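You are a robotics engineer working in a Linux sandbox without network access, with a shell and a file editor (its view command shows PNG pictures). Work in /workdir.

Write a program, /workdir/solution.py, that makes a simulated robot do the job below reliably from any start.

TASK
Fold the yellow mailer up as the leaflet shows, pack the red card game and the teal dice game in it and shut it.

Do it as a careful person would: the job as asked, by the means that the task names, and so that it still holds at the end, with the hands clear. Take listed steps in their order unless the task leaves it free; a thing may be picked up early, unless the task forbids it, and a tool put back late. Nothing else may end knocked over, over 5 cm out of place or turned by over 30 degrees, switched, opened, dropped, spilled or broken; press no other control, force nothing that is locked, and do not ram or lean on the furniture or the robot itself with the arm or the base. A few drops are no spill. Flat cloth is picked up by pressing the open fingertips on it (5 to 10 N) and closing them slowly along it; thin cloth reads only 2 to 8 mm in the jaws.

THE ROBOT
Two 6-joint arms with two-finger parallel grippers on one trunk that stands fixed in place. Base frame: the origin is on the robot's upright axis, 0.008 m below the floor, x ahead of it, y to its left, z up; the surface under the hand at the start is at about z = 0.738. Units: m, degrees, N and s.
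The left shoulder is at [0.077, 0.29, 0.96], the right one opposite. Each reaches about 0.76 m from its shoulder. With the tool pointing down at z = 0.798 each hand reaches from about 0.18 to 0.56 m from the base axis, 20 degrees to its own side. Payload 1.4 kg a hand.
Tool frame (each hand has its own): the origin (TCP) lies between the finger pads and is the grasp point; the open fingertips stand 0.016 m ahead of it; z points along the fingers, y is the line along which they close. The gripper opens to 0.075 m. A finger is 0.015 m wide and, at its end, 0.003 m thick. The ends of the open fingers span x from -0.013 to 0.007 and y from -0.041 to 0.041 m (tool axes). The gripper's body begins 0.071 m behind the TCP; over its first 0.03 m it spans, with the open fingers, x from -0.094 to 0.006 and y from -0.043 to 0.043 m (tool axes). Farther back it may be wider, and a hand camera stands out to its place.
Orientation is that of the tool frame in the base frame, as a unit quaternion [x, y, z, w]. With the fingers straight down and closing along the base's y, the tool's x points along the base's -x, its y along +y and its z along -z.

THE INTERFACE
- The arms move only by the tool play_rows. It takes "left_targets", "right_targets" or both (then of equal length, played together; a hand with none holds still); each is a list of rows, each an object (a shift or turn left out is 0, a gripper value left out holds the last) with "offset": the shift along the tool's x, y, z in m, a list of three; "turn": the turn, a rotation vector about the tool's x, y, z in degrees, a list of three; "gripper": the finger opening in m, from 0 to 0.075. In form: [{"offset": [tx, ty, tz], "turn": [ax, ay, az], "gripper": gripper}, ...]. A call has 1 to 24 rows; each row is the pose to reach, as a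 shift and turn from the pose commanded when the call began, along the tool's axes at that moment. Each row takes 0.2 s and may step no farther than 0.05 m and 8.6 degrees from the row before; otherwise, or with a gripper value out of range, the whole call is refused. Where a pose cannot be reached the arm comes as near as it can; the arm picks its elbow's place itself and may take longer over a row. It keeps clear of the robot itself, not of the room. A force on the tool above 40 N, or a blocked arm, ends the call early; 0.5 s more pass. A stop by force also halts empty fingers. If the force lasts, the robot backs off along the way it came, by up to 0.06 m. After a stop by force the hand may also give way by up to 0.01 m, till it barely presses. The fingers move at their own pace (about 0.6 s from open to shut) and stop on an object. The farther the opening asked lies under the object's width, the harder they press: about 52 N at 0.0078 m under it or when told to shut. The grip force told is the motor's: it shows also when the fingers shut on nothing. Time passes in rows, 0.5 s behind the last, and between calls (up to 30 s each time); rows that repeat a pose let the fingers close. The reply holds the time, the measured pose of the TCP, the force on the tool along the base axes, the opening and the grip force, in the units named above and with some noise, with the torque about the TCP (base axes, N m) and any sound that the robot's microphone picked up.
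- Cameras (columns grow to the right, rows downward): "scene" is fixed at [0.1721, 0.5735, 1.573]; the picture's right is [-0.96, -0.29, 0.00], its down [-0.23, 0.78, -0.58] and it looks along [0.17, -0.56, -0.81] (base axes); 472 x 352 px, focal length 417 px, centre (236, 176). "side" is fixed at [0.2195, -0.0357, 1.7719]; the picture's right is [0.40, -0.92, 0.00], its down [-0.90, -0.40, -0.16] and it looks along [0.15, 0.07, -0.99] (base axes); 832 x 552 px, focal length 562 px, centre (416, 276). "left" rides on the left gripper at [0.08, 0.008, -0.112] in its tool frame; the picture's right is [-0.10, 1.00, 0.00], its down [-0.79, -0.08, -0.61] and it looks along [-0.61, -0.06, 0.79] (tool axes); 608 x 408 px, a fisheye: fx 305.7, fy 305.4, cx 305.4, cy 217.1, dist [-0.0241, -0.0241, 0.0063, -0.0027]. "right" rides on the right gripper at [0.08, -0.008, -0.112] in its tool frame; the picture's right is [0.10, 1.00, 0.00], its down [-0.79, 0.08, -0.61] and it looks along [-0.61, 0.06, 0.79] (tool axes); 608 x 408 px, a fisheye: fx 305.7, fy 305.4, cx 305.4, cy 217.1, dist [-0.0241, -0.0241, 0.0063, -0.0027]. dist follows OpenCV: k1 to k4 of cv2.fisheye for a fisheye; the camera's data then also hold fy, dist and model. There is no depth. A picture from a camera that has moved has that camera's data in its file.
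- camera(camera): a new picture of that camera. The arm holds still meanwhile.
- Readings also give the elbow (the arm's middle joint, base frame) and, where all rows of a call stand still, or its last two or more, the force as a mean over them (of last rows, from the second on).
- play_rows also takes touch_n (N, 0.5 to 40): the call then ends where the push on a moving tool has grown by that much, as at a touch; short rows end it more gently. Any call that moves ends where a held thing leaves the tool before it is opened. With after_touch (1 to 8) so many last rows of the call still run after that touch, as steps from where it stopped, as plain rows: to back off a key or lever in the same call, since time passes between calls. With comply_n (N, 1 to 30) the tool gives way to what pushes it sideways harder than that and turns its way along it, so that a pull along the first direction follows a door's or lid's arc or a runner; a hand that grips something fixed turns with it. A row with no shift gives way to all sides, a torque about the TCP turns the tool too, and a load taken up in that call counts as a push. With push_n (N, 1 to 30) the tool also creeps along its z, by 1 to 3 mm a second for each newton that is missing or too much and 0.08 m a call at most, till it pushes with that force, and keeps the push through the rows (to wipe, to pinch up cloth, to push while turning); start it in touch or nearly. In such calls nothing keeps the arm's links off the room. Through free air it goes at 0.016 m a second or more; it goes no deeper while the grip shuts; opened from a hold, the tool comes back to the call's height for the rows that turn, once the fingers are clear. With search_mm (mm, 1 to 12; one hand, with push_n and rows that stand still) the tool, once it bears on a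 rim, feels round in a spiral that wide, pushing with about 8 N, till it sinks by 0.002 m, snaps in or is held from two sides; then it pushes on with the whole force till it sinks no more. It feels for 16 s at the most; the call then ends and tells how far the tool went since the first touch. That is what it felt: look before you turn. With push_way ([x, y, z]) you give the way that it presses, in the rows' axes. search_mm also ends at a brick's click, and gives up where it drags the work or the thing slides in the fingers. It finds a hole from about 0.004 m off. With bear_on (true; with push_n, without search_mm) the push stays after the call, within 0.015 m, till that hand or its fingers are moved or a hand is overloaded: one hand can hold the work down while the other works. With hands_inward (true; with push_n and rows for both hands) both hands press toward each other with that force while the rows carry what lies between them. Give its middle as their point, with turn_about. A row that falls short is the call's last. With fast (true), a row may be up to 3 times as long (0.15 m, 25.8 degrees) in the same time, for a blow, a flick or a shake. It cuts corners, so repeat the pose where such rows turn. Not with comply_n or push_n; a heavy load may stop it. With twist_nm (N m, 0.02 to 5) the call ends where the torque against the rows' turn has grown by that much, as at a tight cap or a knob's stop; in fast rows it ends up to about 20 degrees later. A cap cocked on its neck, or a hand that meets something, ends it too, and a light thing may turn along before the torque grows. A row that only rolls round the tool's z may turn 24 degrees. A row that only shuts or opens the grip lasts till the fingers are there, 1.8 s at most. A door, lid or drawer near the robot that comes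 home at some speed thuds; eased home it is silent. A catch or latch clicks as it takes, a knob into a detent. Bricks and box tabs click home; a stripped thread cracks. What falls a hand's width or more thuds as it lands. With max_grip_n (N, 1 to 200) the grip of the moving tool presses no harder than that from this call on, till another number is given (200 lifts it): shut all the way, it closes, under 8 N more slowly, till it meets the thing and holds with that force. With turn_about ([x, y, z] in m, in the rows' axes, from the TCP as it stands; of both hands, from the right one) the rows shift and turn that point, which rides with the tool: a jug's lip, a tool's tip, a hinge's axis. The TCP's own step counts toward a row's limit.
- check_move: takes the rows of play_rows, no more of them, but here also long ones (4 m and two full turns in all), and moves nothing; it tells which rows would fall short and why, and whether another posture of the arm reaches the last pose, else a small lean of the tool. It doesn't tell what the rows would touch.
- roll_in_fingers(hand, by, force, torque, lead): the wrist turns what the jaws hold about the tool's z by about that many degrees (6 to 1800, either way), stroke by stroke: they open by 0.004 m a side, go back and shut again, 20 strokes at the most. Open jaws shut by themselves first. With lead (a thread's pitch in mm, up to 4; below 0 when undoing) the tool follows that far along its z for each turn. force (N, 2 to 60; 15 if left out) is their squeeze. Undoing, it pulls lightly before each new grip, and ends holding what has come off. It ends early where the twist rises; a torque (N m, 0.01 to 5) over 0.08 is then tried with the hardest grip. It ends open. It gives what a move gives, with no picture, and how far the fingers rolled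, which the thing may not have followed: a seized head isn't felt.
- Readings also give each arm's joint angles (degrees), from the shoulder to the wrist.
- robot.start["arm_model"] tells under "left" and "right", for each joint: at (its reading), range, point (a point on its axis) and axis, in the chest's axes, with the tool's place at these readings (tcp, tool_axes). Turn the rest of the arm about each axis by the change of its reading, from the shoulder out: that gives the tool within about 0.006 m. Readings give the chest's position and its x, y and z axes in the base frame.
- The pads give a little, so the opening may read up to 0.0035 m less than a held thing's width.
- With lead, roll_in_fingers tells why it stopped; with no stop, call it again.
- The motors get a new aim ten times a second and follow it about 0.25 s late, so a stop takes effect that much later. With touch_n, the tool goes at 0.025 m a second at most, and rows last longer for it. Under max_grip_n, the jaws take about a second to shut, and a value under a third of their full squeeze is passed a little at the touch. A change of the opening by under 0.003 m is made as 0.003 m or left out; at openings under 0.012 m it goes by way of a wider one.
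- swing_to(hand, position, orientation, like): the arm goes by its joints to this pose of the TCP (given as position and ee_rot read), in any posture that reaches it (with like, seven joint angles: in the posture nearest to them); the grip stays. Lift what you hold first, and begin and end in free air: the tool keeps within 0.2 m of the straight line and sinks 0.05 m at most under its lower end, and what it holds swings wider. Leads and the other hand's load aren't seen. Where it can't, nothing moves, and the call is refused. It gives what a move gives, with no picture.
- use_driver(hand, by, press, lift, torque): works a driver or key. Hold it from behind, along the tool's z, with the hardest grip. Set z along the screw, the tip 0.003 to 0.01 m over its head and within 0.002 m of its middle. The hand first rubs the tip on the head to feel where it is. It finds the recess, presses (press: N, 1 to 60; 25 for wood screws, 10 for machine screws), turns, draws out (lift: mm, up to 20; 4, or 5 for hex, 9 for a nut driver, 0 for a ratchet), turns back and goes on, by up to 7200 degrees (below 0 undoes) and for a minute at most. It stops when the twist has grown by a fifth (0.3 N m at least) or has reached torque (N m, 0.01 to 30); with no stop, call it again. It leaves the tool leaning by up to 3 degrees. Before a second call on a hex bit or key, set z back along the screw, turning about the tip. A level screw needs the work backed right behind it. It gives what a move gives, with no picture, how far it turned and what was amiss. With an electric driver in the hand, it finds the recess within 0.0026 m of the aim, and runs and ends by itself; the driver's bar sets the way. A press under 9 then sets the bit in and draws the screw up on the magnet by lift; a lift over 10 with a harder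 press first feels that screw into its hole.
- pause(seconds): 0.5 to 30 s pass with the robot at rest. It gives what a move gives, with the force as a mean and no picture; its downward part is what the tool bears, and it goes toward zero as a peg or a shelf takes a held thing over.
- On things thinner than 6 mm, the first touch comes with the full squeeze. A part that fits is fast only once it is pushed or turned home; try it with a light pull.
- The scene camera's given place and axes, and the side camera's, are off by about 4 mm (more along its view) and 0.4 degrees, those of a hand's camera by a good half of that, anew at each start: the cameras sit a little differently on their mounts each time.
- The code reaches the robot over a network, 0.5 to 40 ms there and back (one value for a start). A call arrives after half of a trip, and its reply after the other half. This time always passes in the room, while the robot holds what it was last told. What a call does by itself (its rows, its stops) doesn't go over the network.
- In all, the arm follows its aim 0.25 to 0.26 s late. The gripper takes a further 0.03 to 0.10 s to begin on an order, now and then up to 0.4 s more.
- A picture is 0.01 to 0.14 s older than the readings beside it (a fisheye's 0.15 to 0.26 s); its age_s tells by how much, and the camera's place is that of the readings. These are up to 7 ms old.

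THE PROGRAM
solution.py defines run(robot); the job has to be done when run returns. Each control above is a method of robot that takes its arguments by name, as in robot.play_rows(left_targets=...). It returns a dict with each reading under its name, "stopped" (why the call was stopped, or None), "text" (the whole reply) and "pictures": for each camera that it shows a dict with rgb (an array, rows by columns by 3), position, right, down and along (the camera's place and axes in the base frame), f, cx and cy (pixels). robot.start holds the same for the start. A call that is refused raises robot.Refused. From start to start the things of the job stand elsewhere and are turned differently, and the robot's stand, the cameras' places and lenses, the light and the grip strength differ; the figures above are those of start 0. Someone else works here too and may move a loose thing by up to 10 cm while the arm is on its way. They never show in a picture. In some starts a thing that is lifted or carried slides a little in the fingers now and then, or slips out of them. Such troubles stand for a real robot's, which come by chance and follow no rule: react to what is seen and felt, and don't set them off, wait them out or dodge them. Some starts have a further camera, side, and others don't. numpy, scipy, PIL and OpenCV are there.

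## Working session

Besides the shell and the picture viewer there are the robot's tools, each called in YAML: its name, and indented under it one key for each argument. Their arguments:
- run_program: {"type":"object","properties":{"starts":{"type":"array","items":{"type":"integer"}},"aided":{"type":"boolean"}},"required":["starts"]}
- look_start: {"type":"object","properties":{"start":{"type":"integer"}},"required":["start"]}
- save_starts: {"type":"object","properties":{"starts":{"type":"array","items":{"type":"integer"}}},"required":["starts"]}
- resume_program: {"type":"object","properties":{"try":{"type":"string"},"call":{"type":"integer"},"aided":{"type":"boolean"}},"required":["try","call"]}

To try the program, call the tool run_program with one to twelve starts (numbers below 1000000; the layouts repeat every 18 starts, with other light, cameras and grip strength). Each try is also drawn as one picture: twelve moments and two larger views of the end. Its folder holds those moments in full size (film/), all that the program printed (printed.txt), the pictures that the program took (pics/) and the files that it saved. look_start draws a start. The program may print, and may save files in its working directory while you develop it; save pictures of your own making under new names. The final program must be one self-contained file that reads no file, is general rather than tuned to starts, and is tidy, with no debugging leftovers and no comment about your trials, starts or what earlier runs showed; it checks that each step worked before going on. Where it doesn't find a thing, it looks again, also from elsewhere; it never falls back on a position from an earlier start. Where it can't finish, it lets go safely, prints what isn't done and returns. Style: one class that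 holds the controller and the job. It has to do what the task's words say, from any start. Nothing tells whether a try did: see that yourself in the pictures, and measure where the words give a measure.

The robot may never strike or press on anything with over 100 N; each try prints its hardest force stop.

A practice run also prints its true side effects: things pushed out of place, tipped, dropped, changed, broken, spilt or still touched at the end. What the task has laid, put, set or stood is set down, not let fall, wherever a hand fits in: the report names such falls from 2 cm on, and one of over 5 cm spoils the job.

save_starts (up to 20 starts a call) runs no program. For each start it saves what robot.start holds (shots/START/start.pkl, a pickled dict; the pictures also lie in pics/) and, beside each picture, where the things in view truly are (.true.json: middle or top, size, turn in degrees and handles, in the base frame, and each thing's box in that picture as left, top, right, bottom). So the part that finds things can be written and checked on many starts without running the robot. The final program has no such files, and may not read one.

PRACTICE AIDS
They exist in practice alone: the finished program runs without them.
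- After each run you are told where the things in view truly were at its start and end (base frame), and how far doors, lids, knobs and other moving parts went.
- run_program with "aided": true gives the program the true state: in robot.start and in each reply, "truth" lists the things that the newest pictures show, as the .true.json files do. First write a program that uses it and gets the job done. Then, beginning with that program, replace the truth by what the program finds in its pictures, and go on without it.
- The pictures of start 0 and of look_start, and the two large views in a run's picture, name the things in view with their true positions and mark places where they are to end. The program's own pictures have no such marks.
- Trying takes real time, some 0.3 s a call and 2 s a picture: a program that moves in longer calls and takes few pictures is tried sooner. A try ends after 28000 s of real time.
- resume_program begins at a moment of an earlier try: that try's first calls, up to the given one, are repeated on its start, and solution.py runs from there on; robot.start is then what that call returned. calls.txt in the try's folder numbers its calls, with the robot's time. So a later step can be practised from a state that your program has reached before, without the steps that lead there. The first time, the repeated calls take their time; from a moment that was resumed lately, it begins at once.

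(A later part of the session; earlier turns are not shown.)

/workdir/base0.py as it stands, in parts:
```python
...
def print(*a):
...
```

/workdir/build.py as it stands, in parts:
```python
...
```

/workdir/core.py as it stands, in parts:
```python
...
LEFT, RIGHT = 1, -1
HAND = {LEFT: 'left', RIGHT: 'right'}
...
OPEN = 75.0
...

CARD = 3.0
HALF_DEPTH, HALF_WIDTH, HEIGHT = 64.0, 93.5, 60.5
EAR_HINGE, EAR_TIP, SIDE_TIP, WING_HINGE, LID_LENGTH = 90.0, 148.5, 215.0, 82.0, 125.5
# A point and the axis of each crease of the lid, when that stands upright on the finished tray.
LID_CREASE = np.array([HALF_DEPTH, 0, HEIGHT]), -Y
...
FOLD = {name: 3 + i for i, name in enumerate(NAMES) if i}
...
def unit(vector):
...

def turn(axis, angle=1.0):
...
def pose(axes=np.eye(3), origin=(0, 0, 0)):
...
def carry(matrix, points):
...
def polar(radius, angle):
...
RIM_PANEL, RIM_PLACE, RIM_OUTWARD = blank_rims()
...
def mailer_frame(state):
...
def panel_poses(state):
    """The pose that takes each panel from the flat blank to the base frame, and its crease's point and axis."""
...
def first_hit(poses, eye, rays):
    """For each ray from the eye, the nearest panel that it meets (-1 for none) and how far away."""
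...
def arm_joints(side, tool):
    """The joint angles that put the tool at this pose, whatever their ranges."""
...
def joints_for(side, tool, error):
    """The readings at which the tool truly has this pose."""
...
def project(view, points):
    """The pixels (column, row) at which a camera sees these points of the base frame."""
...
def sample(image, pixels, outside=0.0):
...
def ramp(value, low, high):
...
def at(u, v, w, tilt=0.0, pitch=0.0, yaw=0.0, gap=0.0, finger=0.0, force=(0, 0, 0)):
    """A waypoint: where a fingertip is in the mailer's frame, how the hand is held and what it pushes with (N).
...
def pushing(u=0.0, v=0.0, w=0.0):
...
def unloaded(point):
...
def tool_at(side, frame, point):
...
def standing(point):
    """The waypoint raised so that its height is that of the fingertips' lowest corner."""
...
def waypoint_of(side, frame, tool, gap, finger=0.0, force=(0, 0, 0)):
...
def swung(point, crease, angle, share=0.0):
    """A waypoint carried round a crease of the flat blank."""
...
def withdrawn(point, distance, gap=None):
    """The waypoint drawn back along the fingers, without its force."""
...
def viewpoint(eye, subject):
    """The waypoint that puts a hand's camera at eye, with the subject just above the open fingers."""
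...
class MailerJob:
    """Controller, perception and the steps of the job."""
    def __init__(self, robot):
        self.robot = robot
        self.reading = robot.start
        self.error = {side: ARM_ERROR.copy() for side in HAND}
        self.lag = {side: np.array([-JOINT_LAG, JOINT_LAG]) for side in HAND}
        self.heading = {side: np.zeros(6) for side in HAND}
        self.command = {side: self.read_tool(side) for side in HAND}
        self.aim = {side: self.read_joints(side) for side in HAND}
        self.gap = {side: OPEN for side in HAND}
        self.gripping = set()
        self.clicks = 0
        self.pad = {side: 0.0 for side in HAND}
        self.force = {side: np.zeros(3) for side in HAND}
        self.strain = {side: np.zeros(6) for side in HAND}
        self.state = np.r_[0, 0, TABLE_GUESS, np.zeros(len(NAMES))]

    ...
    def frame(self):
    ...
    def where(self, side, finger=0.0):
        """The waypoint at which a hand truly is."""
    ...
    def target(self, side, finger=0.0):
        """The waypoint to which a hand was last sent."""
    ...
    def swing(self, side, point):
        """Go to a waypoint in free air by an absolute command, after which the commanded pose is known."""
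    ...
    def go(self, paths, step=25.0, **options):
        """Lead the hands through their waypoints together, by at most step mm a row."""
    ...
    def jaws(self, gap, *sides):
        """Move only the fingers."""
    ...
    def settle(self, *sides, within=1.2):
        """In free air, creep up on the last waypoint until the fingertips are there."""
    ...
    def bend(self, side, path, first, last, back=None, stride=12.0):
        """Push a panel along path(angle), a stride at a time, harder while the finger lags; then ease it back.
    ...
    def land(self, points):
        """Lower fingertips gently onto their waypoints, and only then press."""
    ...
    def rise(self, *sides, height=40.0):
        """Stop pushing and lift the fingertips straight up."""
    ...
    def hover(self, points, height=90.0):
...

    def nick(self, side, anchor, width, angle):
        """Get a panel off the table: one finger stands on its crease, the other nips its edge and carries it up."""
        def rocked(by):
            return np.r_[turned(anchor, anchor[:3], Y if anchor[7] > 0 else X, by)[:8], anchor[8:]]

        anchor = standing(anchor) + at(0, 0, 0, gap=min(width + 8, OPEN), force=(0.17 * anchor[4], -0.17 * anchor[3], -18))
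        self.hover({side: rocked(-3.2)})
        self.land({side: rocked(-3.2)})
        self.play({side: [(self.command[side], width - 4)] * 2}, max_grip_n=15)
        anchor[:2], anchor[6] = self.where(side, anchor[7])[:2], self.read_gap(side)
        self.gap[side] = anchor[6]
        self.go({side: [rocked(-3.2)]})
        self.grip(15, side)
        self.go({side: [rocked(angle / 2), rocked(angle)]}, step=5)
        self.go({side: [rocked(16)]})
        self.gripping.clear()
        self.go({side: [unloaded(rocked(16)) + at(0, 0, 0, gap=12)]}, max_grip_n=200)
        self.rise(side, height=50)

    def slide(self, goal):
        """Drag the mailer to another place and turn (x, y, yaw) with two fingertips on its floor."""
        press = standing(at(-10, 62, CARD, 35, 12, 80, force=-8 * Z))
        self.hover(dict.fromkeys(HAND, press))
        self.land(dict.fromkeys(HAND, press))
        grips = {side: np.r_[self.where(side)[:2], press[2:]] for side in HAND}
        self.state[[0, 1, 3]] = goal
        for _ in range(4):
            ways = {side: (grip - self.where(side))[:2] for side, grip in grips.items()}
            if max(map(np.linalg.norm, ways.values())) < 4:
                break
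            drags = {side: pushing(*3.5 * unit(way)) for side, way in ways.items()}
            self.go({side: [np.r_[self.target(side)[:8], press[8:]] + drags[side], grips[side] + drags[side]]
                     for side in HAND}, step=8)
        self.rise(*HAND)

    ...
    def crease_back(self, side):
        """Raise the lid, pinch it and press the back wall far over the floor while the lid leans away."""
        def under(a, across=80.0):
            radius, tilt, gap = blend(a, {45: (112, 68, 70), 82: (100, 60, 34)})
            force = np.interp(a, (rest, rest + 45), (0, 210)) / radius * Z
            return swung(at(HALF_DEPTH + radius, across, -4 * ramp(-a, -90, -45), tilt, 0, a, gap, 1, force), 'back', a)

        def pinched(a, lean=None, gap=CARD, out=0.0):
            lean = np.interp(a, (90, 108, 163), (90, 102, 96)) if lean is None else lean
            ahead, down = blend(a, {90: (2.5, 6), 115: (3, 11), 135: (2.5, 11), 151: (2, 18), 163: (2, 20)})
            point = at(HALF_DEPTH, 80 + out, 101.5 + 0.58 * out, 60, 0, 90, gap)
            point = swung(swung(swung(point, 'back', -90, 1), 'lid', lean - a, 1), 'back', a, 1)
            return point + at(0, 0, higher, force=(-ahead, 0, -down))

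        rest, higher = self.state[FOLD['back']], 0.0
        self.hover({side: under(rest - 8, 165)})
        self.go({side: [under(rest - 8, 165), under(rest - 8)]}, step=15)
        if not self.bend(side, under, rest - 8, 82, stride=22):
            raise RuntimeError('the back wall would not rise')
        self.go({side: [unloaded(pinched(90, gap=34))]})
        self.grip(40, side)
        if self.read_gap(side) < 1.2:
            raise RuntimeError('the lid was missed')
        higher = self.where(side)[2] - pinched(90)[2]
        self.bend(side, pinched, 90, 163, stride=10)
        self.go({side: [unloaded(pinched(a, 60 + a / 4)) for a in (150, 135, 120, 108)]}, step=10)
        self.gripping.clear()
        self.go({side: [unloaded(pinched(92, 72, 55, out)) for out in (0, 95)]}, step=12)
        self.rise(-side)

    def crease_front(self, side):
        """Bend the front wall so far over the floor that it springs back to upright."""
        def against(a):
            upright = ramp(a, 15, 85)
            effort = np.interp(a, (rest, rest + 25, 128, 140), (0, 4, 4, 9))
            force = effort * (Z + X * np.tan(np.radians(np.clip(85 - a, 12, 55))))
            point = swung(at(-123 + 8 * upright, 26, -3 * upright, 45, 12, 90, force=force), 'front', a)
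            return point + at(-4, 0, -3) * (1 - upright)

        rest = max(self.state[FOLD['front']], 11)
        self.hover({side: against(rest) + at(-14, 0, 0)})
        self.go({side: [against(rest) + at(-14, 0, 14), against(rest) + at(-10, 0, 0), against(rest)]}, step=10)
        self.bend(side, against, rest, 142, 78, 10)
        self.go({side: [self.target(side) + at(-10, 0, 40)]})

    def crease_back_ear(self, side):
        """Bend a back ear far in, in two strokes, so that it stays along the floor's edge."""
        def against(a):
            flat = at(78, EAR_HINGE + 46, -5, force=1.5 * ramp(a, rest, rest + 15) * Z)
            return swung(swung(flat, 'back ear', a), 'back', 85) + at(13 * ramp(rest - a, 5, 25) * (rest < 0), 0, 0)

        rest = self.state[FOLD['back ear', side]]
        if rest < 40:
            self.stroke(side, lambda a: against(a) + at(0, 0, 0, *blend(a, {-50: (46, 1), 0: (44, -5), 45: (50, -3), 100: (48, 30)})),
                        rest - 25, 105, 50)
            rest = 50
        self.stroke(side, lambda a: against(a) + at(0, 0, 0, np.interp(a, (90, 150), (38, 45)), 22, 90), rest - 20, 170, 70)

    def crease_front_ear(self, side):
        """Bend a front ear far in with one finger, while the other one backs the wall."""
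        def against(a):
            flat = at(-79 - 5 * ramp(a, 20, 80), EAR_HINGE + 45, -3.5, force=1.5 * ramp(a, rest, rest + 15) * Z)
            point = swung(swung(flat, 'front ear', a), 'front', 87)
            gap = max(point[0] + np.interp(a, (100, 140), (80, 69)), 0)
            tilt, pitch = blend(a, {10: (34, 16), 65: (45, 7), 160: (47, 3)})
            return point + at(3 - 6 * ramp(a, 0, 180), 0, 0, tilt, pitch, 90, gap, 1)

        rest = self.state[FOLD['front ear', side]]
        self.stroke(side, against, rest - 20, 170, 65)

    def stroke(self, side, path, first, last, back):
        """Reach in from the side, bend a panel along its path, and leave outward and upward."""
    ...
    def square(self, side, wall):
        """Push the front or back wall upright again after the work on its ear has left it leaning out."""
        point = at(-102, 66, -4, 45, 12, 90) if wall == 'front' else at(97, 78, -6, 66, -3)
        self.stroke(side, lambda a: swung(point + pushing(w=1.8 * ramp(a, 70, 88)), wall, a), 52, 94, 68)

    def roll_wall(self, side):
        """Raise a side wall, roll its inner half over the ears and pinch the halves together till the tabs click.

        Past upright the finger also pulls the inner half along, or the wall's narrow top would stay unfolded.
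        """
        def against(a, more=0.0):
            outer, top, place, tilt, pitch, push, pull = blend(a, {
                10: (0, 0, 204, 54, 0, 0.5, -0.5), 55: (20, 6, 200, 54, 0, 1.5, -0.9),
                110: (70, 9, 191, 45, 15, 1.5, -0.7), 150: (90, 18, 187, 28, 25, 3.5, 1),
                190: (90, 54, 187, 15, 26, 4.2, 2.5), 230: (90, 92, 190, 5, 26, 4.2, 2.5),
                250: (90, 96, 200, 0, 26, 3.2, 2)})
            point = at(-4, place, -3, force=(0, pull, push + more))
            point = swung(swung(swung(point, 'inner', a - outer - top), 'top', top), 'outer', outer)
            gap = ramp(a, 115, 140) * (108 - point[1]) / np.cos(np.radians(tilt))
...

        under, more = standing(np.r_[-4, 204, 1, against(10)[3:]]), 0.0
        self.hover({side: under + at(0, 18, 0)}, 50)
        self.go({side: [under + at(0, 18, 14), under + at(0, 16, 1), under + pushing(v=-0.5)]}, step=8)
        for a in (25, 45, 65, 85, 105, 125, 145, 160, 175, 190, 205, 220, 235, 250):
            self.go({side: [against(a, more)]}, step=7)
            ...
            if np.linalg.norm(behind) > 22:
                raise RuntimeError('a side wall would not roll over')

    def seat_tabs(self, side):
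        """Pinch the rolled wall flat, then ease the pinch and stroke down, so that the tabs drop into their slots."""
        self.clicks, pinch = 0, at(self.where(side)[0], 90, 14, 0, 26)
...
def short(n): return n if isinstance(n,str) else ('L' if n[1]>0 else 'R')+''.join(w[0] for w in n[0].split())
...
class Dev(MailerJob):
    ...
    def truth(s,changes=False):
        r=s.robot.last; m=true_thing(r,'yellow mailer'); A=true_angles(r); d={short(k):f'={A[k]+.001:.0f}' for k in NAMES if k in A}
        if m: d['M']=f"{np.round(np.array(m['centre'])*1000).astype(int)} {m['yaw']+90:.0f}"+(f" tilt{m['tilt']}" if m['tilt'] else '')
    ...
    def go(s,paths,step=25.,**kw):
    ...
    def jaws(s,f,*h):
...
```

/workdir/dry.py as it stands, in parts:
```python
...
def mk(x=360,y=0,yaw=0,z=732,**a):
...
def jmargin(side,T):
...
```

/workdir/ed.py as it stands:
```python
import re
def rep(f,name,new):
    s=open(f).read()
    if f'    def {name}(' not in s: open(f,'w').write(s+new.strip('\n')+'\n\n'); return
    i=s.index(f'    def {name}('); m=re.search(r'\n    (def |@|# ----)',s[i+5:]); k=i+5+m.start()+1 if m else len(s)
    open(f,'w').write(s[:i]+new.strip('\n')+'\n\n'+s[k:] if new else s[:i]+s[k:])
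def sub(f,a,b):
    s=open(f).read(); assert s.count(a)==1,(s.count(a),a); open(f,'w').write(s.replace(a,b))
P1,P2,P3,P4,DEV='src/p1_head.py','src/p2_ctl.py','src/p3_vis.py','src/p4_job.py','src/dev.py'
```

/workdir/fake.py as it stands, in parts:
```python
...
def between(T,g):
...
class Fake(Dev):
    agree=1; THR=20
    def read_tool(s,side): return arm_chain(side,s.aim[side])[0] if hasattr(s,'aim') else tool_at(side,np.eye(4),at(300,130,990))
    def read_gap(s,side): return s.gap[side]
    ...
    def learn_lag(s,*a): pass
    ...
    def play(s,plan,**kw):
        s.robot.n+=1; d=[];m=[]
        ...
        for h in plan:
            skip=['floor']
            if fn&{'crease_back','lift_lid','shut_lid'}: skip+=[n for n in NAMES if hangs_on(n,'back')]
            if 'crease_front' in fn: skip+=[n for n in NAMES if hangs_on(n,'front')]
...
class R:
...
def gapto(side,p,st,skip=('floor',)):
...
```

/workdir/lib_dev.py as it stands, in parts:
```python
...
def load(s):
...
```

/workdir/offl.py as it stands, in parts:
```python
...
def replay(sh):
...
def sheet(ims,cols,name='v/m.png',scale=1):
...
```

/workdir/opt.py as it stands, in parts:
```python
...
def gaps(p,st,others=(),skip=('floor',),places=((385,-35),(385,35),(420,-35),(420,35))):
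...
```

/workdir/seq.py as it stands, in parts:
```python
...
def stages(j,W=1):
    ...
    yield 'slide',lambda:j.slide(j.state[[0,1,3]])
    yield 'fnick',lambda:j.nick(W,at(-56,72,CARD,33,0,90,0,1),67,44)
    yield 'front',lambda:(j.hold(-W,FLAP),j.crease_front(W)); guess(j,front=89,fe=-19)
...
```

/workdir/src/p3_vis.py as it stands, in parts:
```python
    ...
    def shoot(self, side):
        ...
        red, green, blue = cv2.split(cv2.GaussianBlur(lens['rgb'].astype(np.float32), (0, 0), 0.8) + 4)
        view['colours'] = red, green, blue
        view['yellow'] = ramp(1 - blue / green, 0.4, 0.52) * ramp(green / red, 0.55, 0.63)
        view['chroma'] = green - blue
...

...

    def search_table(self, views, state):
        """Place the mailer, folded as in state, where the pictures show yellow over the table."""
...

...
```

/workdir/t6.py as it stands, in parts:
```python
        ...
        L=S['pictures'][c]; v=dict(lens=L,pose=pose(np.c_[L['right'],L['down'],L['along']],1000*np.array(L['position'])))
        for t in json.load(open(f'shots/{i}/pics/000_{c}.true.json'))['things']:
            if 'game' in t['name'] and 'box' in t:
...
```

View /workdir/v/m.png

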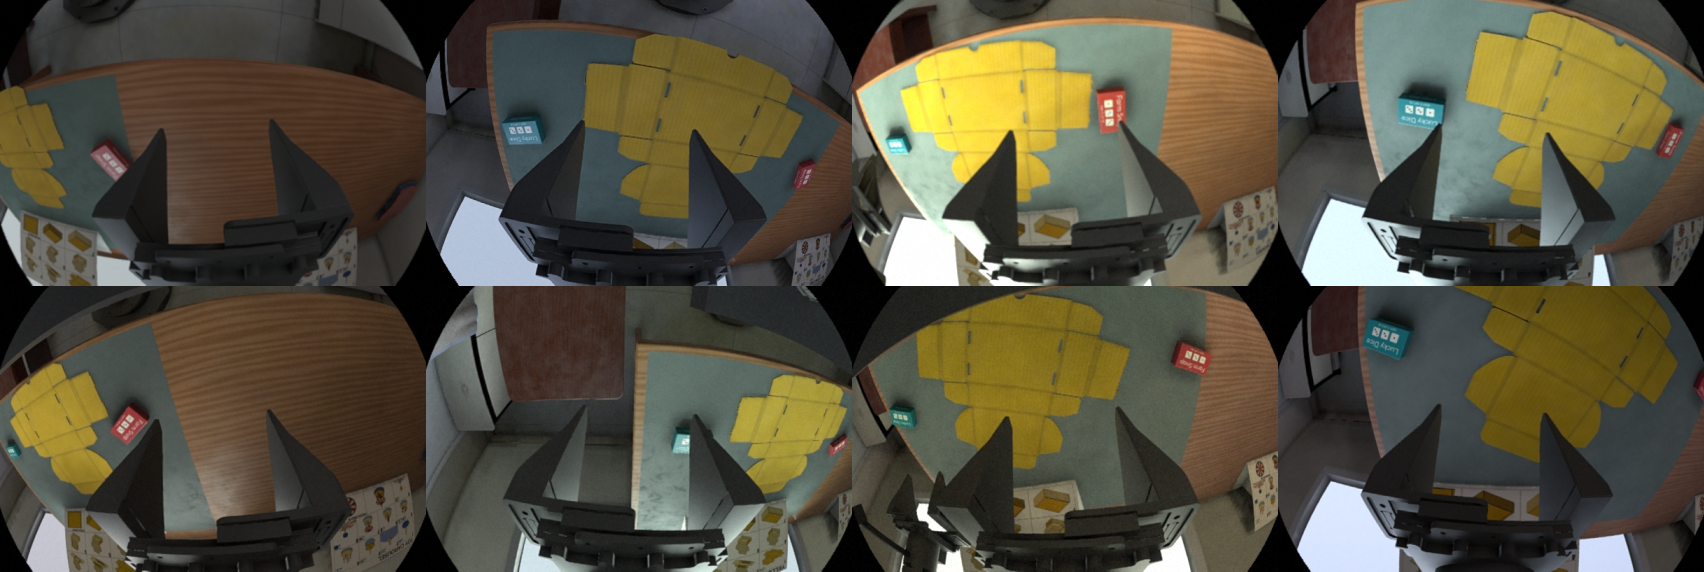

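```bash
cd /workdir && python - <<'P'
from ed import *
sub(P3,"        view['colours'] = red, green, blue\n","""        view['red'] = ramp(1 - green / red, 0.34, 0.44) * ramp(0.22 * (red - blue) - (green - blue), -1, 1)
        view['teal'] = ramp(1 - red / green, 0.36, 0.48) * (blue > 0.7 * green) * (blue < 1.4 * green)
""")
s=open(P3).read()
new='''    def sight_game(self, view, colour):
        """A game's pose, its size as it lies and the misfit of its outline in mm; None if the view doesn't show it."""
        def misfit(x, size):
            corners = carry(pose(turn(Z, x[2]), [x[0], x[1], floor + size[2] / 2]), CUBE * size) - eye
            shadow = eye + corners * (level - eye[2]) / corners[:, 2:]
            beyond = (shadow @ ways.T).max(0) - (rim * ways).sum(1)
            return np.where(covered, np.minimum(beyond, 0), beyond)

        eye, level, fits = view['pose'][:3, 3], self.state[2] + 12, []
        grid = np.stack(np.meshgrid(np.arange(100, 800, 1.5), np.arange(-700, 700, 1.5), [level]), -1)[:, :, 0]
        mask = sample(view[colour] * (1 - view['hidden']), project(view, grid)) > 0.5
        mask = cv2.morphologyEx(mask.astype(np.uint8), cv2.MORPH_CLOSE, np.ones((5, 5)))
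        count, blobs = cv2.connectedComponents(cv2.morphologyEx(mask, cv2.MORPH_OPEN, np.ones((3, 3))))
        ways = np.c_[np.transpose(polar(1, np.arange(0, 360, 10))), np.zeros(36)]
        for points in (grid[blobs == k] for k in range(1, count)):
            if not 400 < len(points) < 6000:
                continue
            rim = points[(points @ ways.T).argmax(0)]
            outside = rim + 6 * ways - eye
            covered = sample(view['hidden'], project(view, eye + outside), 1.0) > 0.1
            covered |= first_hit(panel_poses(self.state)[0], eye, unit(outside))[1] < np.linalg.norm(outside, axis=1)
            floor = self.state[2] + CARD * self.in_tray(points.mean(0))
            for order, doubt in (((0, 1, 2), 0), ((0, 2, 1), 1), ((1, 2, 0), 1.5)):
                size = np.take(GAMES[colour], order)
                for yaw in (0, 60, 120):
                    fit = least_squares(misfit, [*points.mean(0)[:2], yaw], method='lm', args=(size,), ftol=1e-3)
                    fits.append({'pose': pose(turn(Z, fit.x[2]), [*fit.x[:2], floor + size[2] / 2]), 'size': size,
                                 'misfit': np.sqrt(2 * fit.cost / len(ways)) + doubt + 6 * covered.mean()})
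        return min((fit for fit in fits if fit['misfit'] < 6), key=lambda fit: fit['misfit'], default=None)

    def in_tray(self, points, margin=0.0):
        local = carry(np.linalg.inv(self.frame), points)[..., :2]
        return bool(np.all(np.abs(local) < np.array([HALF_DEPTH, WING_HINGE]) - margin))

    def search_table('''
open(P3,'w').write(s.replace("    def search_table(",new,1))
sub(P1,"CARD = 3.0\n","GAMES = {'red': (88.0, 52.0, 22.0), 'teal': (80.0, 50.0, 24.0)}\nCUBE = np.array([(x, y, z) for x in (-0.5, 0.5) for y in (-0.5, 0.5) for z in (-0.5, 0.5)])\nCARD = 3.0\n")
P
cat > t7.py <<'P'
from offl import *
import glob,sys
for f in sorted(glob.glob('runs/019_*/shots.pkl')+glob.glob('runs/012_*/shots.pkl')):
    S=pickle.load(open(f,'rb')); last=S[-1]; o=f.split('/')[1]
    d=pickle.loads(zlib.decompress(base64.b64decode(pickle.load(open(f.replace('shots','marks'),'rb'))['cal'][1])))
    T={c:next((t for sh in S for t in sh['truth'] if t['name'].startswith(c)),None) for c in GAMES}
    for sh in S[:2]+S[6:8]:
        sh['state']=d['state']; sh['error']={k:np.r_[e,np.zeros(17-len(e))] for k,e in d['error'].items()}; j,v=replay(sh); t=time.time(); o+=' |'
        for c in GAMES:
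            g=j.sight_game(v,c)
            if g: e=g['pose'][:2,3]-1000*np.array(T[c]['centre'][:2]); o+=f" {c[0]}{e[0]:.0f},{e[1]:.0f},{(np.degrees(np.arctan2(g['pose'][1,0],g['pose'][0,0]))-T[c]['yaw']+90)%180-90:.0f} m{g['misfit']:.1f}"+('!' if g['size'][2]>30 else '')
    print(o,'%.1fs'%(time.time()-t))
P
python build.py; python t7.py
sed -i 's/at(-56,72,CARD,33,0,90,0,1)/at(-56,26,CARD,0,0,90,0,1)/' seq.py
for p in "263 92 7" "286 0 0" "294 0 20" "294 0 -20" "317 163 0" "418 151 8"; do echo "== $p"; python seq.py $p wnick lift | cut -c1-130 | tail -8; done
```

```text
012_start1 | r-2,0,1 m3.8 t3,-2,-1 m4.1 | t1,4,1 m2.9 | | 0.0s
012_start11 | r8,-7,-4 m3.6 t-9,-4,88 m4.3 | r10,-2,-3 m5.2 t10,-2,-1 m3.6 | | 0.1s
012_start17 | r-11,8,2 m3.9 | r-9,10,0 m5.2 | | 0.0s
012_start3 | r-4,1,2 m5.0 | t-3,-1,-0 m2.5 | | 0.0s
012_start6 | | r-4,4,-2 m4.3 t-13,2,0 m4.8 | | 0.0s
012_start8 | t-8,-12,-4 m4.0 | t-7,-5,-2 m3.2 | | 0.0s
019_start0 | | r1,5,2 m5.5 t6,0,-1 m3.7 | | 0.0s
019_start11 | r6,-6,-3 m3.8 t-6,-6,-84 m4.7 | r11,1,-5 m4.7 t10,-1,-0 m3.1 | | 0.0s
019_start13 | r-8,6,0 m2.9 | r-5,8,2 m4.4 t-2,5,-3 m3.8 | | 0.0s
019_start4 | t2,-12,-0 m2.7 | t3,-10,1 m2.9 | | 0.0s
019_start7 | | r-3,6,8 m5.8 | | 0.0s
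019_start8 | t-7,-13,-4 m4.1 | t-6,-6,-2 m3.0 | | 0.0s
== 263 92 7
-- wnick
-- lift
call 25 hands 280 at 2/3 margin -6 C [ 77  92 150  67  31  23  50]
call 26 hands 277 at 2/3 margin -20 C [ 53  92 151  69  32  26  50]
call 27 hands 277 at 0/2 margin -20 C [ 47  93 152  69  32  25  50]
call 28 hands 283 at 1/7 margin -15 C [164  92 102  61  26  10  50]
== 286 0 0
-- wnick
-- lift
call 27 hands 259 at 1/2 margin 3 C [ 46  92 151  69  33  27  50]
== 294 0 20
-- wnick
-- lift
call 25 hands 256 at 2/3 margin -7 C [ 77  92 150  67  31  23  50]
call 26 hands 256 at 0/3 margin -9 C [ 55  92 152  64  27  21  50]
call 27 hands 255 at 1/2 margin -9 C [ 48  92 151  63  27  21  50]
call 28 hands 257 at 1/8 margin -5 C [164  92 102  61  26  10  50]
== 294 0 -20
-- wnick
-- lift
call 12 hands 344 at 3/4 margin 0 C [ 20 186  90  38   0  90  75]
call 15 hands 368 at 0/4 margin -42 C [ 20 186   7  38   0  90  75]
== 317 163 0
-- wnick
-- lift
== 418 151 8
-- wnick
-- lift
```

```bash
cd /workdir && cat >> offl.py <<'P'
def drawgame(v,c,g,t=None,k=4,r=45):
    im=cv2.resize(np.ascontiguousarray(v['lens']['rgb'][...,::-1]),None,fx=k,fy=k,interpolation=cv2.INTER_CUBIC)
    for m,col in((v[c],(0,255,255)),(v['hidden'],(255,0,0))):
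        cv2.drawContours(im,cv2.findContours((cv2.resize(m.astype(np.float32),None,fx=k,fy=k)>.5).astype(np.uint8),1,1)[0],-1,col)
    B=[(g['pose'],g['size'],(0,255,0))] if g else []
    if t: B.append((pose(turn(Z,t['yaw']),1000*np.array(t['centre'])),1000*np.array(t['size']),(255,255,255)))
    for P,s,col in B:
        p=(project(v,carry(P,CUBE*s))+.5)*k; cv2.polylines(im,[cv2.convexHull(p.astype(np.int32))],True,col)
    return cv2.getRectSubPix(im,(2*r*k,2*r*k),p.mean(0).tolist())
P
cat > t8.py <<'P'
from offl import *
ims=[]
for r,k,c in ((11,0,'red'),(11,1,'teal'),(13,0,'red'),(4,1,'teal'),(8,1,'teal'),(7,0,'red'),(7,1,'teal'),(0,0,'red')):
    f=f'runs/019_start{r}/shots.pkl'; S=pickle.load(open(f,'rb')); sh=S[k]
    d=pickle.loads(zlib.decompress(base64.b64decode(pickle.load(open(f.replace('shots','marks'),'rb'))['cal'][1])))
    sh['state']=d['state']; sh['error']=d['error']; j,v=replay(sh)
    ims.append(drawgame(v,c,j.sight_game(v,c),next(t for sh in S for t in sh['truth'] if t['name'].startswith(c)),3,55))
sheet(ims,4)
P
python t8.py
```

```text
(no output)
```

View /workdir/v/m.png

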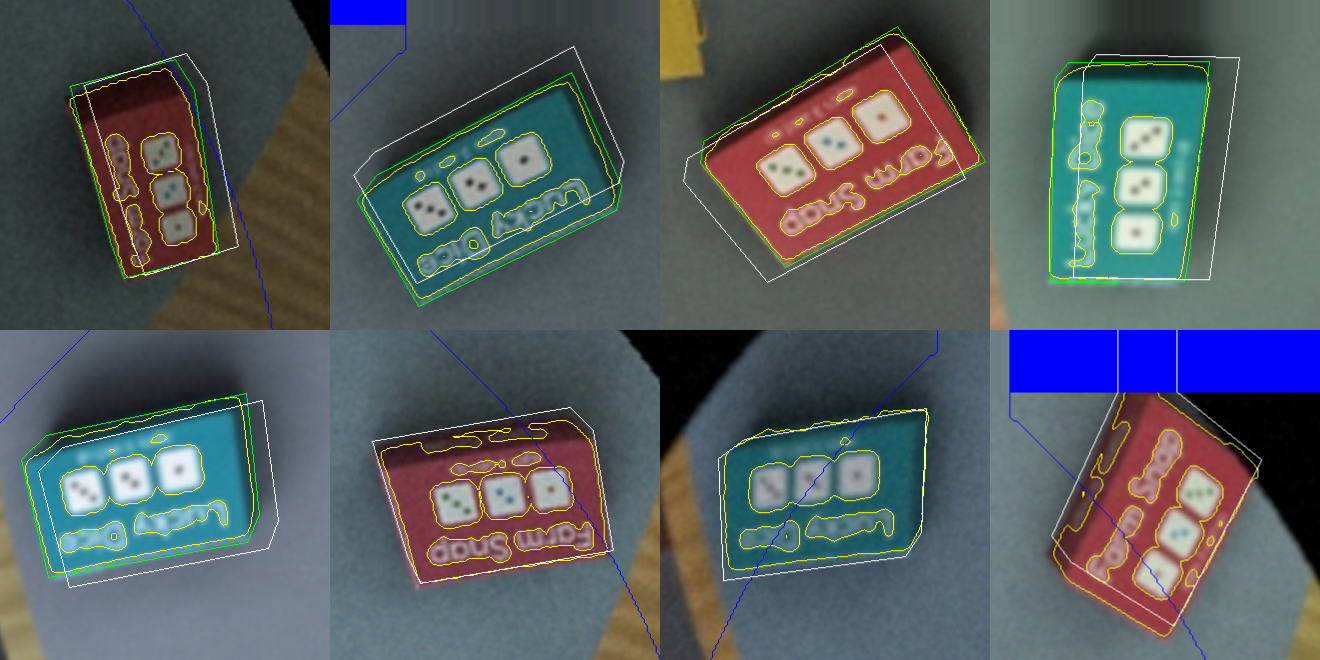

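```bash
cd /workdir && python - <<'P'
from ed import *
sub(P3,"beyond = (shadow @ ways.T).max(0) - (rim * ways).sum(1)\n","beyond = (shadow @ ways.T).max(0) - (rim * ways).sum(1) - 2\n")
s=open(P3).read()
open(P3,'w').write(s.rstrip('\n')+'''

    def take_views(self, sights):
        """Bring each hand's camera to an eye point, facing a subject (both in the base frame), and take pictures."""
        paths = {}
        for side, sight in sights.items():
            clear = unloaded(self.target(side))
            clear[1:3] = np.maximum(clear[1:3], 110)
            paths[side] = [clear, viewpoint(*carry(np.linalg.inv(self.frame), sight) * [1, side, 1])]
        self.go(paths, step=40)
        for side in sights:
            self.learn_lag(side, 0.2)
        return [self.shoot(side) for side in sights]

    def look(self, expected=None):
        """Measure the mailer anew, also from elsewhere if it isn't as expected."""
        expected, views = expected or {}, []
        x, y, table = self.state[:3]
        poses = panel_poses(self.state)[0][RIM_PANEL]
        middle = (np.einsum('nij,nj->ni', poses[:, :3, :3], RIM_PLACE) + poses[:, :3, 3]).mean(0)
        for ahead, across in ((max(x - 125, 245), 240), (x + 10, 290), (x - 40, 200)):
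            views += self.take_views({side: ([ahead, y / 2 + side * across, table + 285], middle) for side in HAND})
            state, agreement = self.measure(views, expected)
            for side in HAND:
                if state[FOLD['outer', side]] > 80:
                    state[[FOLD[name, side] for name in LATCHED]] = list(LATCHED.values())
            surprise = max((abs(state[FOLD[name]] - angle) for name, angle in expected.items()), default=0)
            if agreement > 0.62 and (surprise < 25 or len(views) > 2):
                self.state = state
                return views
        raise RuntimeError('the mailer was not recognised')

    def find_games(self, *colours):
        """Look over the table, beginning where the games were last seen, until each of these is found."""
        table = self.state[2]
        known = [self.games.pop(colour)['pose'][:3, 3] for colour in colours if colour in self.games]
        spots = [(x, abs(y)) for x, y, _ in known] + [(480, 320), (400, 420), (560, 400), (520, 200), (420, 60)]
        for x, y in spots:
            for view in self.take_views({side: ([max(x - 130, 260), side * (y + 290) / 2, table + 290], [x, side * y, table])
                                         for side in HAND}):
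                for colour in colours:
                    seen = [game for game in (self.sight_game(view, colour), self.games.get(colour)) if game]
                    if seen:
                        self.games[colour] = min(seen, key=lambda game: game['misfit'])
            if all(colour in self.games and self.games[colour]['misfit'] < 3.5 for colour in colours):
                return
        if not all(colour in self.games for colour in colours):
            raise RuntimeError('a game was not found')

''')
sub(P1,"# A point and the axis of each crease of the lid","LATCHED = {'outer': 90, 'top': 82, 'inner': 98, 'front ear': 90, 'back ear': 90}\n# A point and the axis of each crease of the lid")
sub(P2,"        self.clicks = 0\n","        self.clicks = 0\n        self.games = {}\n        self.pin = None\n")
s=open(P2).read()
open(P2,'w').write(s.rstrip('\n')+'''

    def back_off(self):
        """After a step has gone wrong: stop pushing, let go, draw the fingers out and fix the commanded poses anew."""
        for side in sorted(HAND, key=lambda one: -self.force[one][2]):
            here = self.where(side)
            out = withdrawn(here, 70 * (here[2] < 230), min(here[6] + 25 * (side in self.gripping), OPEN))
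            for move in (lambda: self.go({side: [here]}), lambda: self.jaws(out[6], side),
                         lambda: self.go({side: [out]}, step=12), lambda: self.swing(side, self.target(side))):
                with contextlib.suppress(RuntimeError, self.robot.Refused):
                    move()

''')
sub(P1,"import re\n","import contextlib\nimport re\n")
rep(P4,'hold','''
    def hold(self, side, by_flap=False):
        """Pin the mailer to the table, by the middle of its floor or by a side flap that still lies flat."""
        point = at(20, 186, CARD, 38, 0, 90, OPEN) if by_flap else at(25, 20, CARD, 38, 20, 90)
        self.pin = standing(point) + pushing(w=-20)
        self.hover({side: self.pin})
        self.land({side: self.pin})
''')
sub(P4,"        self.hover({side: rocked(-3.2)})\n","        self.park(-side)\n        self.hover({side: rocked(-3.2)})\n")
sub(P4,"    def nick(",'''    def park(self, side):
        aside = tool_at(side, pose(origin=[0, self.state[1] / 2, self.state[2]]), at(360, 280, 150, 25, 10, 60))
        self.go({side: [waypoint_of(side, self.frame, aside, OPEN)]}, step=40)

    def nick(''')
sub(P4,"        press = standing(at(-10, 62, CARD, 35, 12, 80, force=-8 * Z))\n        self.hover(dict.fromkeys(HAND, press))",
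"        press = at(-10, 62, CARD, 35, 12, 80) if self.angle('back') < 60 else at(-2, 48, CARD, 17, 28, 0)\n        press = standing(press) + pushing(w=-8)\n        self.hover(dict.fromkeys(HAND, press))")
rep(P4,'lift_lid','''
    def make_room(self, ahead, *sides):
        """Bring the mailer this far ahead, in reach of both hands and with these sides well clear of the games."""
        def cost(place):
            x, y, yaw = place
            total = ((x - ahead) / 13) ** 2 + (y / 45) ** 2 + ((yaw - y / 12) / 5) ** 2
            for game in self.games.values():
                corners = (carry(game['pose'], CUBE * game['size']) - [x, y, 0]) @ turn(Z, yaw)
                side = LEFT if game['pose'][1, 3] > self.state[1] else RIGHT
                if self.angle('outer', side) < 80:
                    total += (max(SIDE_TIP + (42 if side in sides else 10) - (side * corners[:, 1]).min(), 0) / 6) ** 2
            return total

        for _ in range(3):
            goal = min(((ahead, y, y / 12) for y in range(-130, 131, 5)), key=cost)
            if cost(self.state[[0, 1, 3]]) < cost(goal) + 1.5:
                return
            self.slide(goal)
            self.look()

    def lift_lid(self, side):
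        """With a finger under the wing that has been bent up, raise the lid and the back wall a first time."""
        def under(a):
            return swung(fork + at(0, 0, 0, pitch=-18 * ramp(a, 30, 90), force=(0, -0.5, 2.2 * ramp(a, 0, 25))), 'back', a, 0.3)

        fork = standing(at(195, 106, 1.5, 57, 20, gap=50, finger=1))
        self.hold(-side, by_flap=True)
        self.hover({side: fork + at(0, 34, 0)}, 50)
        self.go({side: [fork + at(0, 34, 14), fork + at(0, 32, 1), fork + pushing(v=-0.5)]}, step=8)
        self.bend(side, under, 0, 92, 36, 22)
        self.go({side: [self.target(side, 1) + at(-12, 55, 16)]}, step=15)
        self.rise(-side)
''')
sub(P4,"        rest, higher = self.state[FOLD['back']], 0.0\n","        rest, higher = self.angle('back'), 0.0\n        self.hold(-side, by_flap=True)\n")
sub(P4,"        rest = max(self.state[FOLD['front']], 11)\n","        rest = max(self.angle('front'), 11)\n        self.hold(-side, by_flap=True)\n")
sub(P4,"        self.go({side: [self.target(side) + at(-10, 0, 40)]})\n","        self.go({side: [self.target(side) + at(-10, 0, 40)]})\n        self.rise(-side)\n")
sub(P4,"        rest = self.state[FOLD['back ear', side]]\n","        rest = self.angle('back ear', side)\n        self.hold(-side)\n")
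sub(P4,"rest - 20, 170, 70)\n","rest - 20, 170, 70)\n        self.square(side, 'back')\n")
sub(P4,"        rest = self.state[FOLD['front ear', side]]\n","        rest = self.angle('front ear', side)\n        self.hold(-side)\n")
sub(P4,"rest - 20, 170, 65)\n","rest - 20, 170, 65)\n        self.square(side, 'front')\n")
sub(P4,"        self.stroke(side, lambda a: swung(point + pushing(w=1.8 * ramp(a, 70, 88)), wall, a), 52, 94, 68)\n",
"        if self.angle('outer', -side) < 80:\n            self.stroke(side, lambda a: swung(point + pushing(w=1.8 * ramp(a, 70, 88)), wall, a), 52, 94, 68)\n        self.rise(-side, height=80)\n")
sub(P4,"10: (0, 0, 204, 54, 0, 0.5, -0.5), 55: (20, 6, 200, 54, 0, 1.5, -0.9),","10: (0, 0, 208, 34, 0, 0.5, -0.5), 55: (20, 6, 200, 54, 0, 1.5, -0.9),")
sub(P4,"""        under, more = standing(np.r_[-4, 204, 1, against(10)[3:]]), 0.0
        self.hover({side: under + at(0, 18, 0)}, 50)
        self.go({side: [under + at(0, 18, 14), under + at(0, 16, 1), under + pushing(v=-0.5)]}, step=8)
""","""        under, more = standing(np.r_[-4, 206, 1, against(10)[3:]]), 0.0
        self.hold(-side)
        self.hover({side: under + at(0, 15, 0)}, 50)
        self.go({side: [under + at(0, 15, 14), under + at(0, 13, 1), under + pushing(v=-0.5)]}, step=8)
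""")
sub(P4,"                raise RuntimeError('a side wall would not roll over')\n","                raise RuntimeError('a side wall would not roll over')\n        self.seat_tabs(side)\n        self.rise(-side, height=80)\n")
import re
s=open(P4).read()
s=re.sub(r"self\.state\[FOLD\[([^\]]*)\]\](?! =)",r"self.angle(\1)",s)
open(P4,'w').write(s.rstrip('\n')+'''

    def grasp_for(self, side, game):
        """The waypoint at which a hand takes a game across its narrow way, with its wrist least twisted."""
        options = []
        for half in (0, 180):
            lying = game['pose'] @ pose(turn(Z, half))
            options.append(tool_at(side, lying, at(0, 0, max(5 - game['size'][2] / 2, game['size'][2] / 2 - 19), pitch=28)))
        return waypoint_of(side, self.frame, min(options, key=lambda tool: abs(arm_joints(side, tool)[5] + 10)), OPEN)

    def pack(self, colour):
        """Take a game, looking at it again on the way, and set it down in its half of the tray."""
        self.find_games(colour)
        game = self.games[colour]
        side = LEFT if game['pose'][1, 3] > self.state[1] else RIGHT
        taken = [carry(np.linalg.inv(self.frame), self.games[other]['pose'][:3, 3])[1] for other in self.packed - {colour}]
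        half = -np.sign(taken[0]) if taken else side
        self.park(-side)
        for _ in range(4):
            self.hover({side: self.grasp_for(side, game)}, 70 + game['size'][2])
            game, before = self.sight_game(self.shoot(side), colour), game
            if game is None:
                raise RuntimeError('a game is no longer where it was')
            if np.linalg.norm(game['pose'][:3, 3] - before['pose'][:3, 3]) < 8:
                break
        grasp = self.grasp_for(side, game)
        self.go({side: [grasp + at(0, 0, 35)]}, step=15)
        self.settle(side, within=2)
        self.go({side: [grasp]}, step=8)
        if self.where(side)[2] > grasp[2] + 9:
            raise RuntimeError('the fingers came down on a game')
        self.grip(14, side)
        bed = at(4, 37 * half * side, grasp[2] + CARD, 0, 28, 0, self.read_gap(side))
        for point in (grasp + at(0, 0, 78), bed + at(-4, 0, 75), bed + at(-4, 0, 40), bed + at(0, 0, 6)):
            if abs(self.read_gap(side) - game['size'][1]) > 7:
                raise RuntimeError('a game is not in the fingers')
            self.go({side: [point]}, step=12)
            self.settle(side, within=3)
        self.go({side: [bed, bed + pushing(w=-3), bed]}, step=5)
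        self.jaws(bed[6] + 14, side)
        self.rise(side, height=85)

    def check_games(self, views):
        """Note which games lie flat in the tray, clear of the wings' and the tuck's way."""
        for colour in GAMES:
            seen = [game for game in (self.sight_game(view, colour) for view in views) if game]
            self.packed.discard(colour)
            if seen:
                game = self.games[colour] = min(seen, key=lambda one: one['misfit'])
                if game['size'][2] < HEIGHT - CARD and self.in_tray(carry(game['pose'], CUBE * game['size']) - self.frame[:3, 0] * 6, 4):
                    self.packed.add(colour)

    def insist(self, what, done, action, expected):
        """Do a step and look at what came of it, until it is done."""
        for _ in range(5):
            if done():
                return
            try:
                action()
            except (RuntimeError, self.robot.Refused):
                self.back_off()
            views = self.look(expected)
            if what in GAMES:
                self.check_games(views)
        if not done():
            raise RuntimeError(f'no success with {what}')

    def fold(self, least, expected, action, *arguments):
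        """Repeat an action until the first of the expected folds has reached the least angle."""
        name = next(iter(expected))
        self.insist(name, lambda: self.state[FOLD[name]] >= least, lambda: action(*arguments), expected)

    def raise_ends(self):
        """Raise the front and back walls.

        The flat blank reaches from the table's edge almost to the leaflet. So it is pushed farther back only once
        its lid is up, and its front edge is nipped well inside or beyond the table's edge.
        """
        start = self.state[0]
        self.ahead = max(385, start - 52)
        if start > 415:
            self.make_room(self.ahead, *HAND)
        side = LEFT if carry(self.frame, [230, 0, 0])[1] > 0 else RIGHT
        for _ in range(3):
            if self.angle('back') < 22:
                self.fold(10, {('wing', side): 17}, self.nick, side, at(197, 75, CARD, pitch=36, finger=-1), 57, 36)
                self.fold(22, {'back': 33, 'lid': 0, ('wing', side): 19}, self.lift_lid, side)
        self.make_room(max(self.ahead, start + 45) if start < 368 else min(self.ahead, start - 35), *HAND)
        near = LEFT if self.state[1] > 0 else RIGHT
        self.fold(9, {'front': 14}, self.nick, -near, at(-56, 26, CARD, yaw=90, finger=1), 67, 44)
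        self.make_room(self.ahead, *HAND)
        self.fold(76, {'front': 88, ('front ear', LEFT): -19, ('front ear', RIGHT): -19}, self.crease_front, -near)
        self.fold(74, {'back': 86, 'lid': -26, ('back ear', LEFT): -37, ('back ear', RIGHT): -37, ('wing', near): 7},
                  self.crease_back, near)

    def raise_sides(self):
        for side in HAND:
            self.fold(9, {('inner', side): 14}, self.nick, side, at(-10, 149, CARD, pitch=17, finger=-1), 66, 44)
        near = LEFT if self.state[1] > 0 else RIGHT
        for side in (-near, near):
            self.make_room(self.ahead, side)
            self.fold(72, {('back ear', side): 87, 'back': 88, 'lid': -26}, self.crease_back_ear, side)
            self.fold(72, {('front ear', side): 87, 'front': 88}, self.crease_front_ear, side)
            self.fold(80, {(name, side): LATCHED[name] for name in ('outer', 'top', 'inner')}, self.roll_wall, side)

    def pack_games(self):
        self.make_room(self.ahead)
        for colour in GAMES:
            self.insist(colour, lambda: colour in self.packed, lambda: self.pack(colour), {})

    def close(self):
        for side in HAND:
            self.fold(76, {('wing', side): 88, 'lid': -18, 'tuck': 6}, self.crease_wing, side)
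        near = LEFT if self.state[1] > 0 else RIGHT
        self.fold(45, {'tuck': 62, 'lid': -20}, self.crease_tuck, near)
        self.fold(80, {'lid': 90, 'tuck': 90}, self.shut_lid, near)

''')
sub(P2,"        self.games = {}\n","        self.games = {}\n        self.packed = set()\n        self.ahead = None\n")
sub(P2,"    def read_tool(",'''    def angle(self, name, side=None):
        return self.state[FOLD[(name, side) if side else name]]

    def read_tool(''')
P
cat > seq2.py <<'P'
from fake import *
import json
class F2(Fake):
    def shoot(s,h): return None
    def measure(s,views,exp):
        st=s.state.copy()
        for k,a in exp.items(): st[FOLD[k]]=a
        return st,1
    def sight_game(s,v,c): return s.G[c]
    def grip(s,f,*h):
        if f==14: s.gap[h[0]]=51
        elif f>20: s.gap[h[0]]=2.2
    def check_games(s,v): s.packed.add(s.what)
    def insist(s,what,*a): s.what=what; sys.stdout.tag=short(what); MailerJob.insist(s,what,*a)
    def look(s,e=None): MailerJob.look(s,e)
    def back_off(s): raise
    def slide(s,g): sys.stdout.tag='slide'; print('slide',np.round(g)); MailerJob.slide(s,g)
class Out:
    tag=''; buf=''; W={}
    def flush(s): pass
    def write(s,t):
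        s.buf+=t
        if not t.endswith('\n'): return
        l,s.buf=s.buf,''
        if l.startswith('slide'): s.W[l.strip()]=(0,''); return
        for k,pat,thr in(('hands',r'hands (-?\d+)()',4),('m',r'margin (-?\d+) (\w)',2),('card',r'card (-?\d+) (\S+)',1)):
            m=re.search(pat,l)
            if m and int(m[1])<thr: s.W[s.tag+' '+k+m[2]]=min(s.W.get(s.tag+' '+k+m[2],(99,)),(int(m[1]),re.sub(r'\s+',' ',l[l.rindex('['):].strip()) if VERB else ''))
VERB='-v' in sys.argv
for i in [int(a) for a in sys.argv[1:] if a!='-v'] or range(18):
    T={t['name']:t for c in('scene','side','left','right') for t in json.load(open(f'shots/{i}/pics/000_{c}.true.json'))['things']}
    m=T['yellow mailer']; j=F2(R()); j.state=mk(*1000*np.array(m['centre'][:2]),(m['yaw']+180)%180-90,1000*m['foot_top_z'][0])
    j.G={c:dict(pose=pose(turn(Z,t['yaw']),1000*np.array(t['centre'])),size=np.array(GAMES[c]),misfit=1) for c in GAMES for n,t in T.items() if n.startswith(c)}
    for h in HAND: j.aim[h]=joints_for(h,tool_at(h,pose(origin=[0,0,732]),at(450,140,80,30,0,-20)),j.error[h]); j.command[h]=j.read_tool(h)
    sys.stdout=o=Out(); o.W={}
    try: j.find_games(*GAMES); j.look(); j.raise_ends(); j.raise_sides(); j.pack_games(); j.close()
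    finally: sys.stdout=sys.__stdout__
    print(i,np.round(np.array(m['centre'][:2])*1000),'; '.join(f'{k} {v[0] or ""}{v[1]}' for k,v in o.W.items()),flush=True)
P
python build.py; time python seq2.py 3 10 12 -v
```

```text
Traceback (most recent call last):
  File "/workdir/seq2.py", line 36, in <module>
    try: j.find_games(*GAMES); j.look(); j.raise_ends(); j.raise_sides(); j.pack_games(); j.close()
                                                                          ~~~~~~~~~~~~^^
  File "/workdir/core.py", line 1334, in pack_games
    self.insist(colour, lambda: colour in self.packed, lambda: self.pack(colour), {})
    ~~~~~~~~~~~^^^^^^^^^^^^^^^^^^^^^^^^^^^^^^^^^^^^^^^^^^^^^^^^^^^^^^^^^^^^^^^^^^^^^^
  File "/workdir/seq2.py", line 14, in insist
    def insist(s,what,*a): s.what=what; sys.stdout.tag=short(what); MailerJob.insist(s,what,*a)
                                                                    ~~~~~~~~~~~~~~~~^^^^^^^^^^^
  File "/workdir/core.py", line 1286, in insist
    self.back_off()
    ~~~~~~~~~~~~~^^
  File "/workdir/core.py", line 1284, in insist
    action()
    ~~~~~~^^
  File "/workdir/core.py", line 1334, in <lambda>
    self.insist(colour, lambda: colour in self.packed, lambda: self.pack(colour), {})
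                                                               ~~~~~~~~~^^^^^^^^
  File "/workdir/core.py", line 1261, in pack
    raise RuntimeError('a game is not in the fingers')
RuntimeError: a game is not in the fingers

real	0m9.939s
user	0m10.099s
sys	0m0.040s
```

```bash
cd /workdir && python - <<'P'
from ed import *
sub(P4,"        bed = at(4, 37 * half * side, grasp[2] + CARD, 0, 28, 0, self.read_gap(side))\n","        grasp[6] = self.read_gap(side)\n        bed = at(4, 37 * half * side, grasp[2] + CARD, 0, 28, 0, grasp[6])\n")
P
python build.py; time python seq2.py 3 10 12 -v
```

```text
3 [369. -66.] slide [334.  -5.  -0.] ; front mC 1[-93 26 1 0 3 90 75]; slide [385.  -5.  -0.] ; Lbe cardLw [78 78 32 66 -3 0 0]; Lfe cardfront -1[-67 66 40 45 12 90 0]; red cardLi [ 4 37 93 0 28 0 65]; teal cardRi [ 4 37 93 0 28 0 65]; Lw cardlid -1[ 61 51 137 68 -1 86 27]; Rw cardlid -1[ 61 51 137 68 -1 86 27]; tuck cardlid -1[ 65 45 210 68 28 138 40]
10 [248. -92.] slide [385. -15.  -1.] ; slide mC -42[-10 62 7 35 12 80 0]; Lbe cardLw [78 78 32 66 -3 0 0]; Lfe cardfront -1[-67 66 40 45 12 90 0]; red cardLi [ 4 37 93 0 28 0 65]; teal cardRi [ 4 37 93 0 28 0 65]; Lw cardlid -1[ 61 51 137 68 -1 86 27]; Rw cardlid -1[ 61 51 137 68 -1 86 27]; tuck cardlid -1[ 65 45 210 68 28 138 40]
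12 [ 468. -151.] slide [416. -75.  -6.] ; Lbe cardLw [78 78 32 66 -3 0 0]; Lfe cardfront -1[-67 66 40 45 12 90 0]; slide [416.   0.   0.] ; slide cardLo -1[-2 48 47 17 28 0 0]; red cardLw [ 0 37 83 0 28 0 51]; red cardLi [ 4 37 93 0 28 0 65]; teal cardRi [ 4 37 93 0 28 0 65]; Lw cardlid -1[ 61 51 137 68 -1 86 27]; Rw cardlid -1[ 61 51 137 68 -1 86 27]; tuck cardlid -1[ 65 45 210 68 28 138 40]
real	0m37.855s
user	0m37.956s
sys	0m0.096s
```

```bash
cd /workdir && cat > t.py <<'P'
from opt import *
for p in (at(-10,62,3,35,12,80),at(35,62,3,35,12,80),at(35,66,3,35,4,85),at(35,70,3,30,0,80),at(20,70,3,30,0,70),at(35,70,3,25,4,60),at(25,75,3,30,4,80)):
    o=f'{p[:6]}'
    for x,y,a in ((248,-92,-7),(279,1,-20),(302,-163,1),(385,0,0),(468,-151,-8),(453,-159,-13)):
        st=mk(x,y,a,back=35); T={h:tool_at(h,mailer_frame(st),p+at(0,0,-25)) for h in HAND}
        m=np.min([jmargin(h,T[h])[0] for h in HAND],0); o+=f" {m.min():.0f}{'bsepyrC'[m.argmin()]}"
    print(o,'hands %.0f card %.0f'%(between(T,{1:0,-1:0}),gapto(1,p,mk(385,0,0,back=45))))
st=mk(385,0,0,front=90,back=90,o=90,t=82,i=98,fe=90,be=90,lid=-18,w=90,tuck=60)
for p in (at(-2,44,3,12,28,0),at(0,46,3,8,28,0),at(0,50,3,6,28,0)): gaps(p,st,[p])
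P
python t.py
```

```text
[-10.  62.   3.  35.  12.  80.] -11C -26C 18e 45e 53e 46e hands 37 card 18
[35. 62.  3. 35. 12. 80.] 12e 17C 29e 57e 40e 37e hands 37 card 18
[35. 66.  3. 35.  4. 85.] 18e 26e 35r 59y 19e 8e hands 48 card 16
[35. 70.  3. 30.  0. 80.] 25e 32e 40r 61y -19e -26e hands 38 card 13
[20. 70.  3. 30.  0. 70.] 23e 16C 41e 61y -12e -18e hands 36 card 12
[35. 70.  3. 25.  4. 60.] 25C 13C 42e 68y -24e -29e hands 16 card 13
[25. 75.  3. 30.  4. 80.] 18e 23C 36e 63y 18e 9e hands 48 card 9
[-2 44  3 12 28  0  0] hand -0Lw arm 22 joint 46 low -0 other [0]
[ 0 46  3  8 28  0  0] hand -0Lw arm 20 joint 48 low -0 other [-24]
[ 0 50  3  6 28  0  0] hand -1Lw arm 19 joint 49 low -0 other [-30]
```

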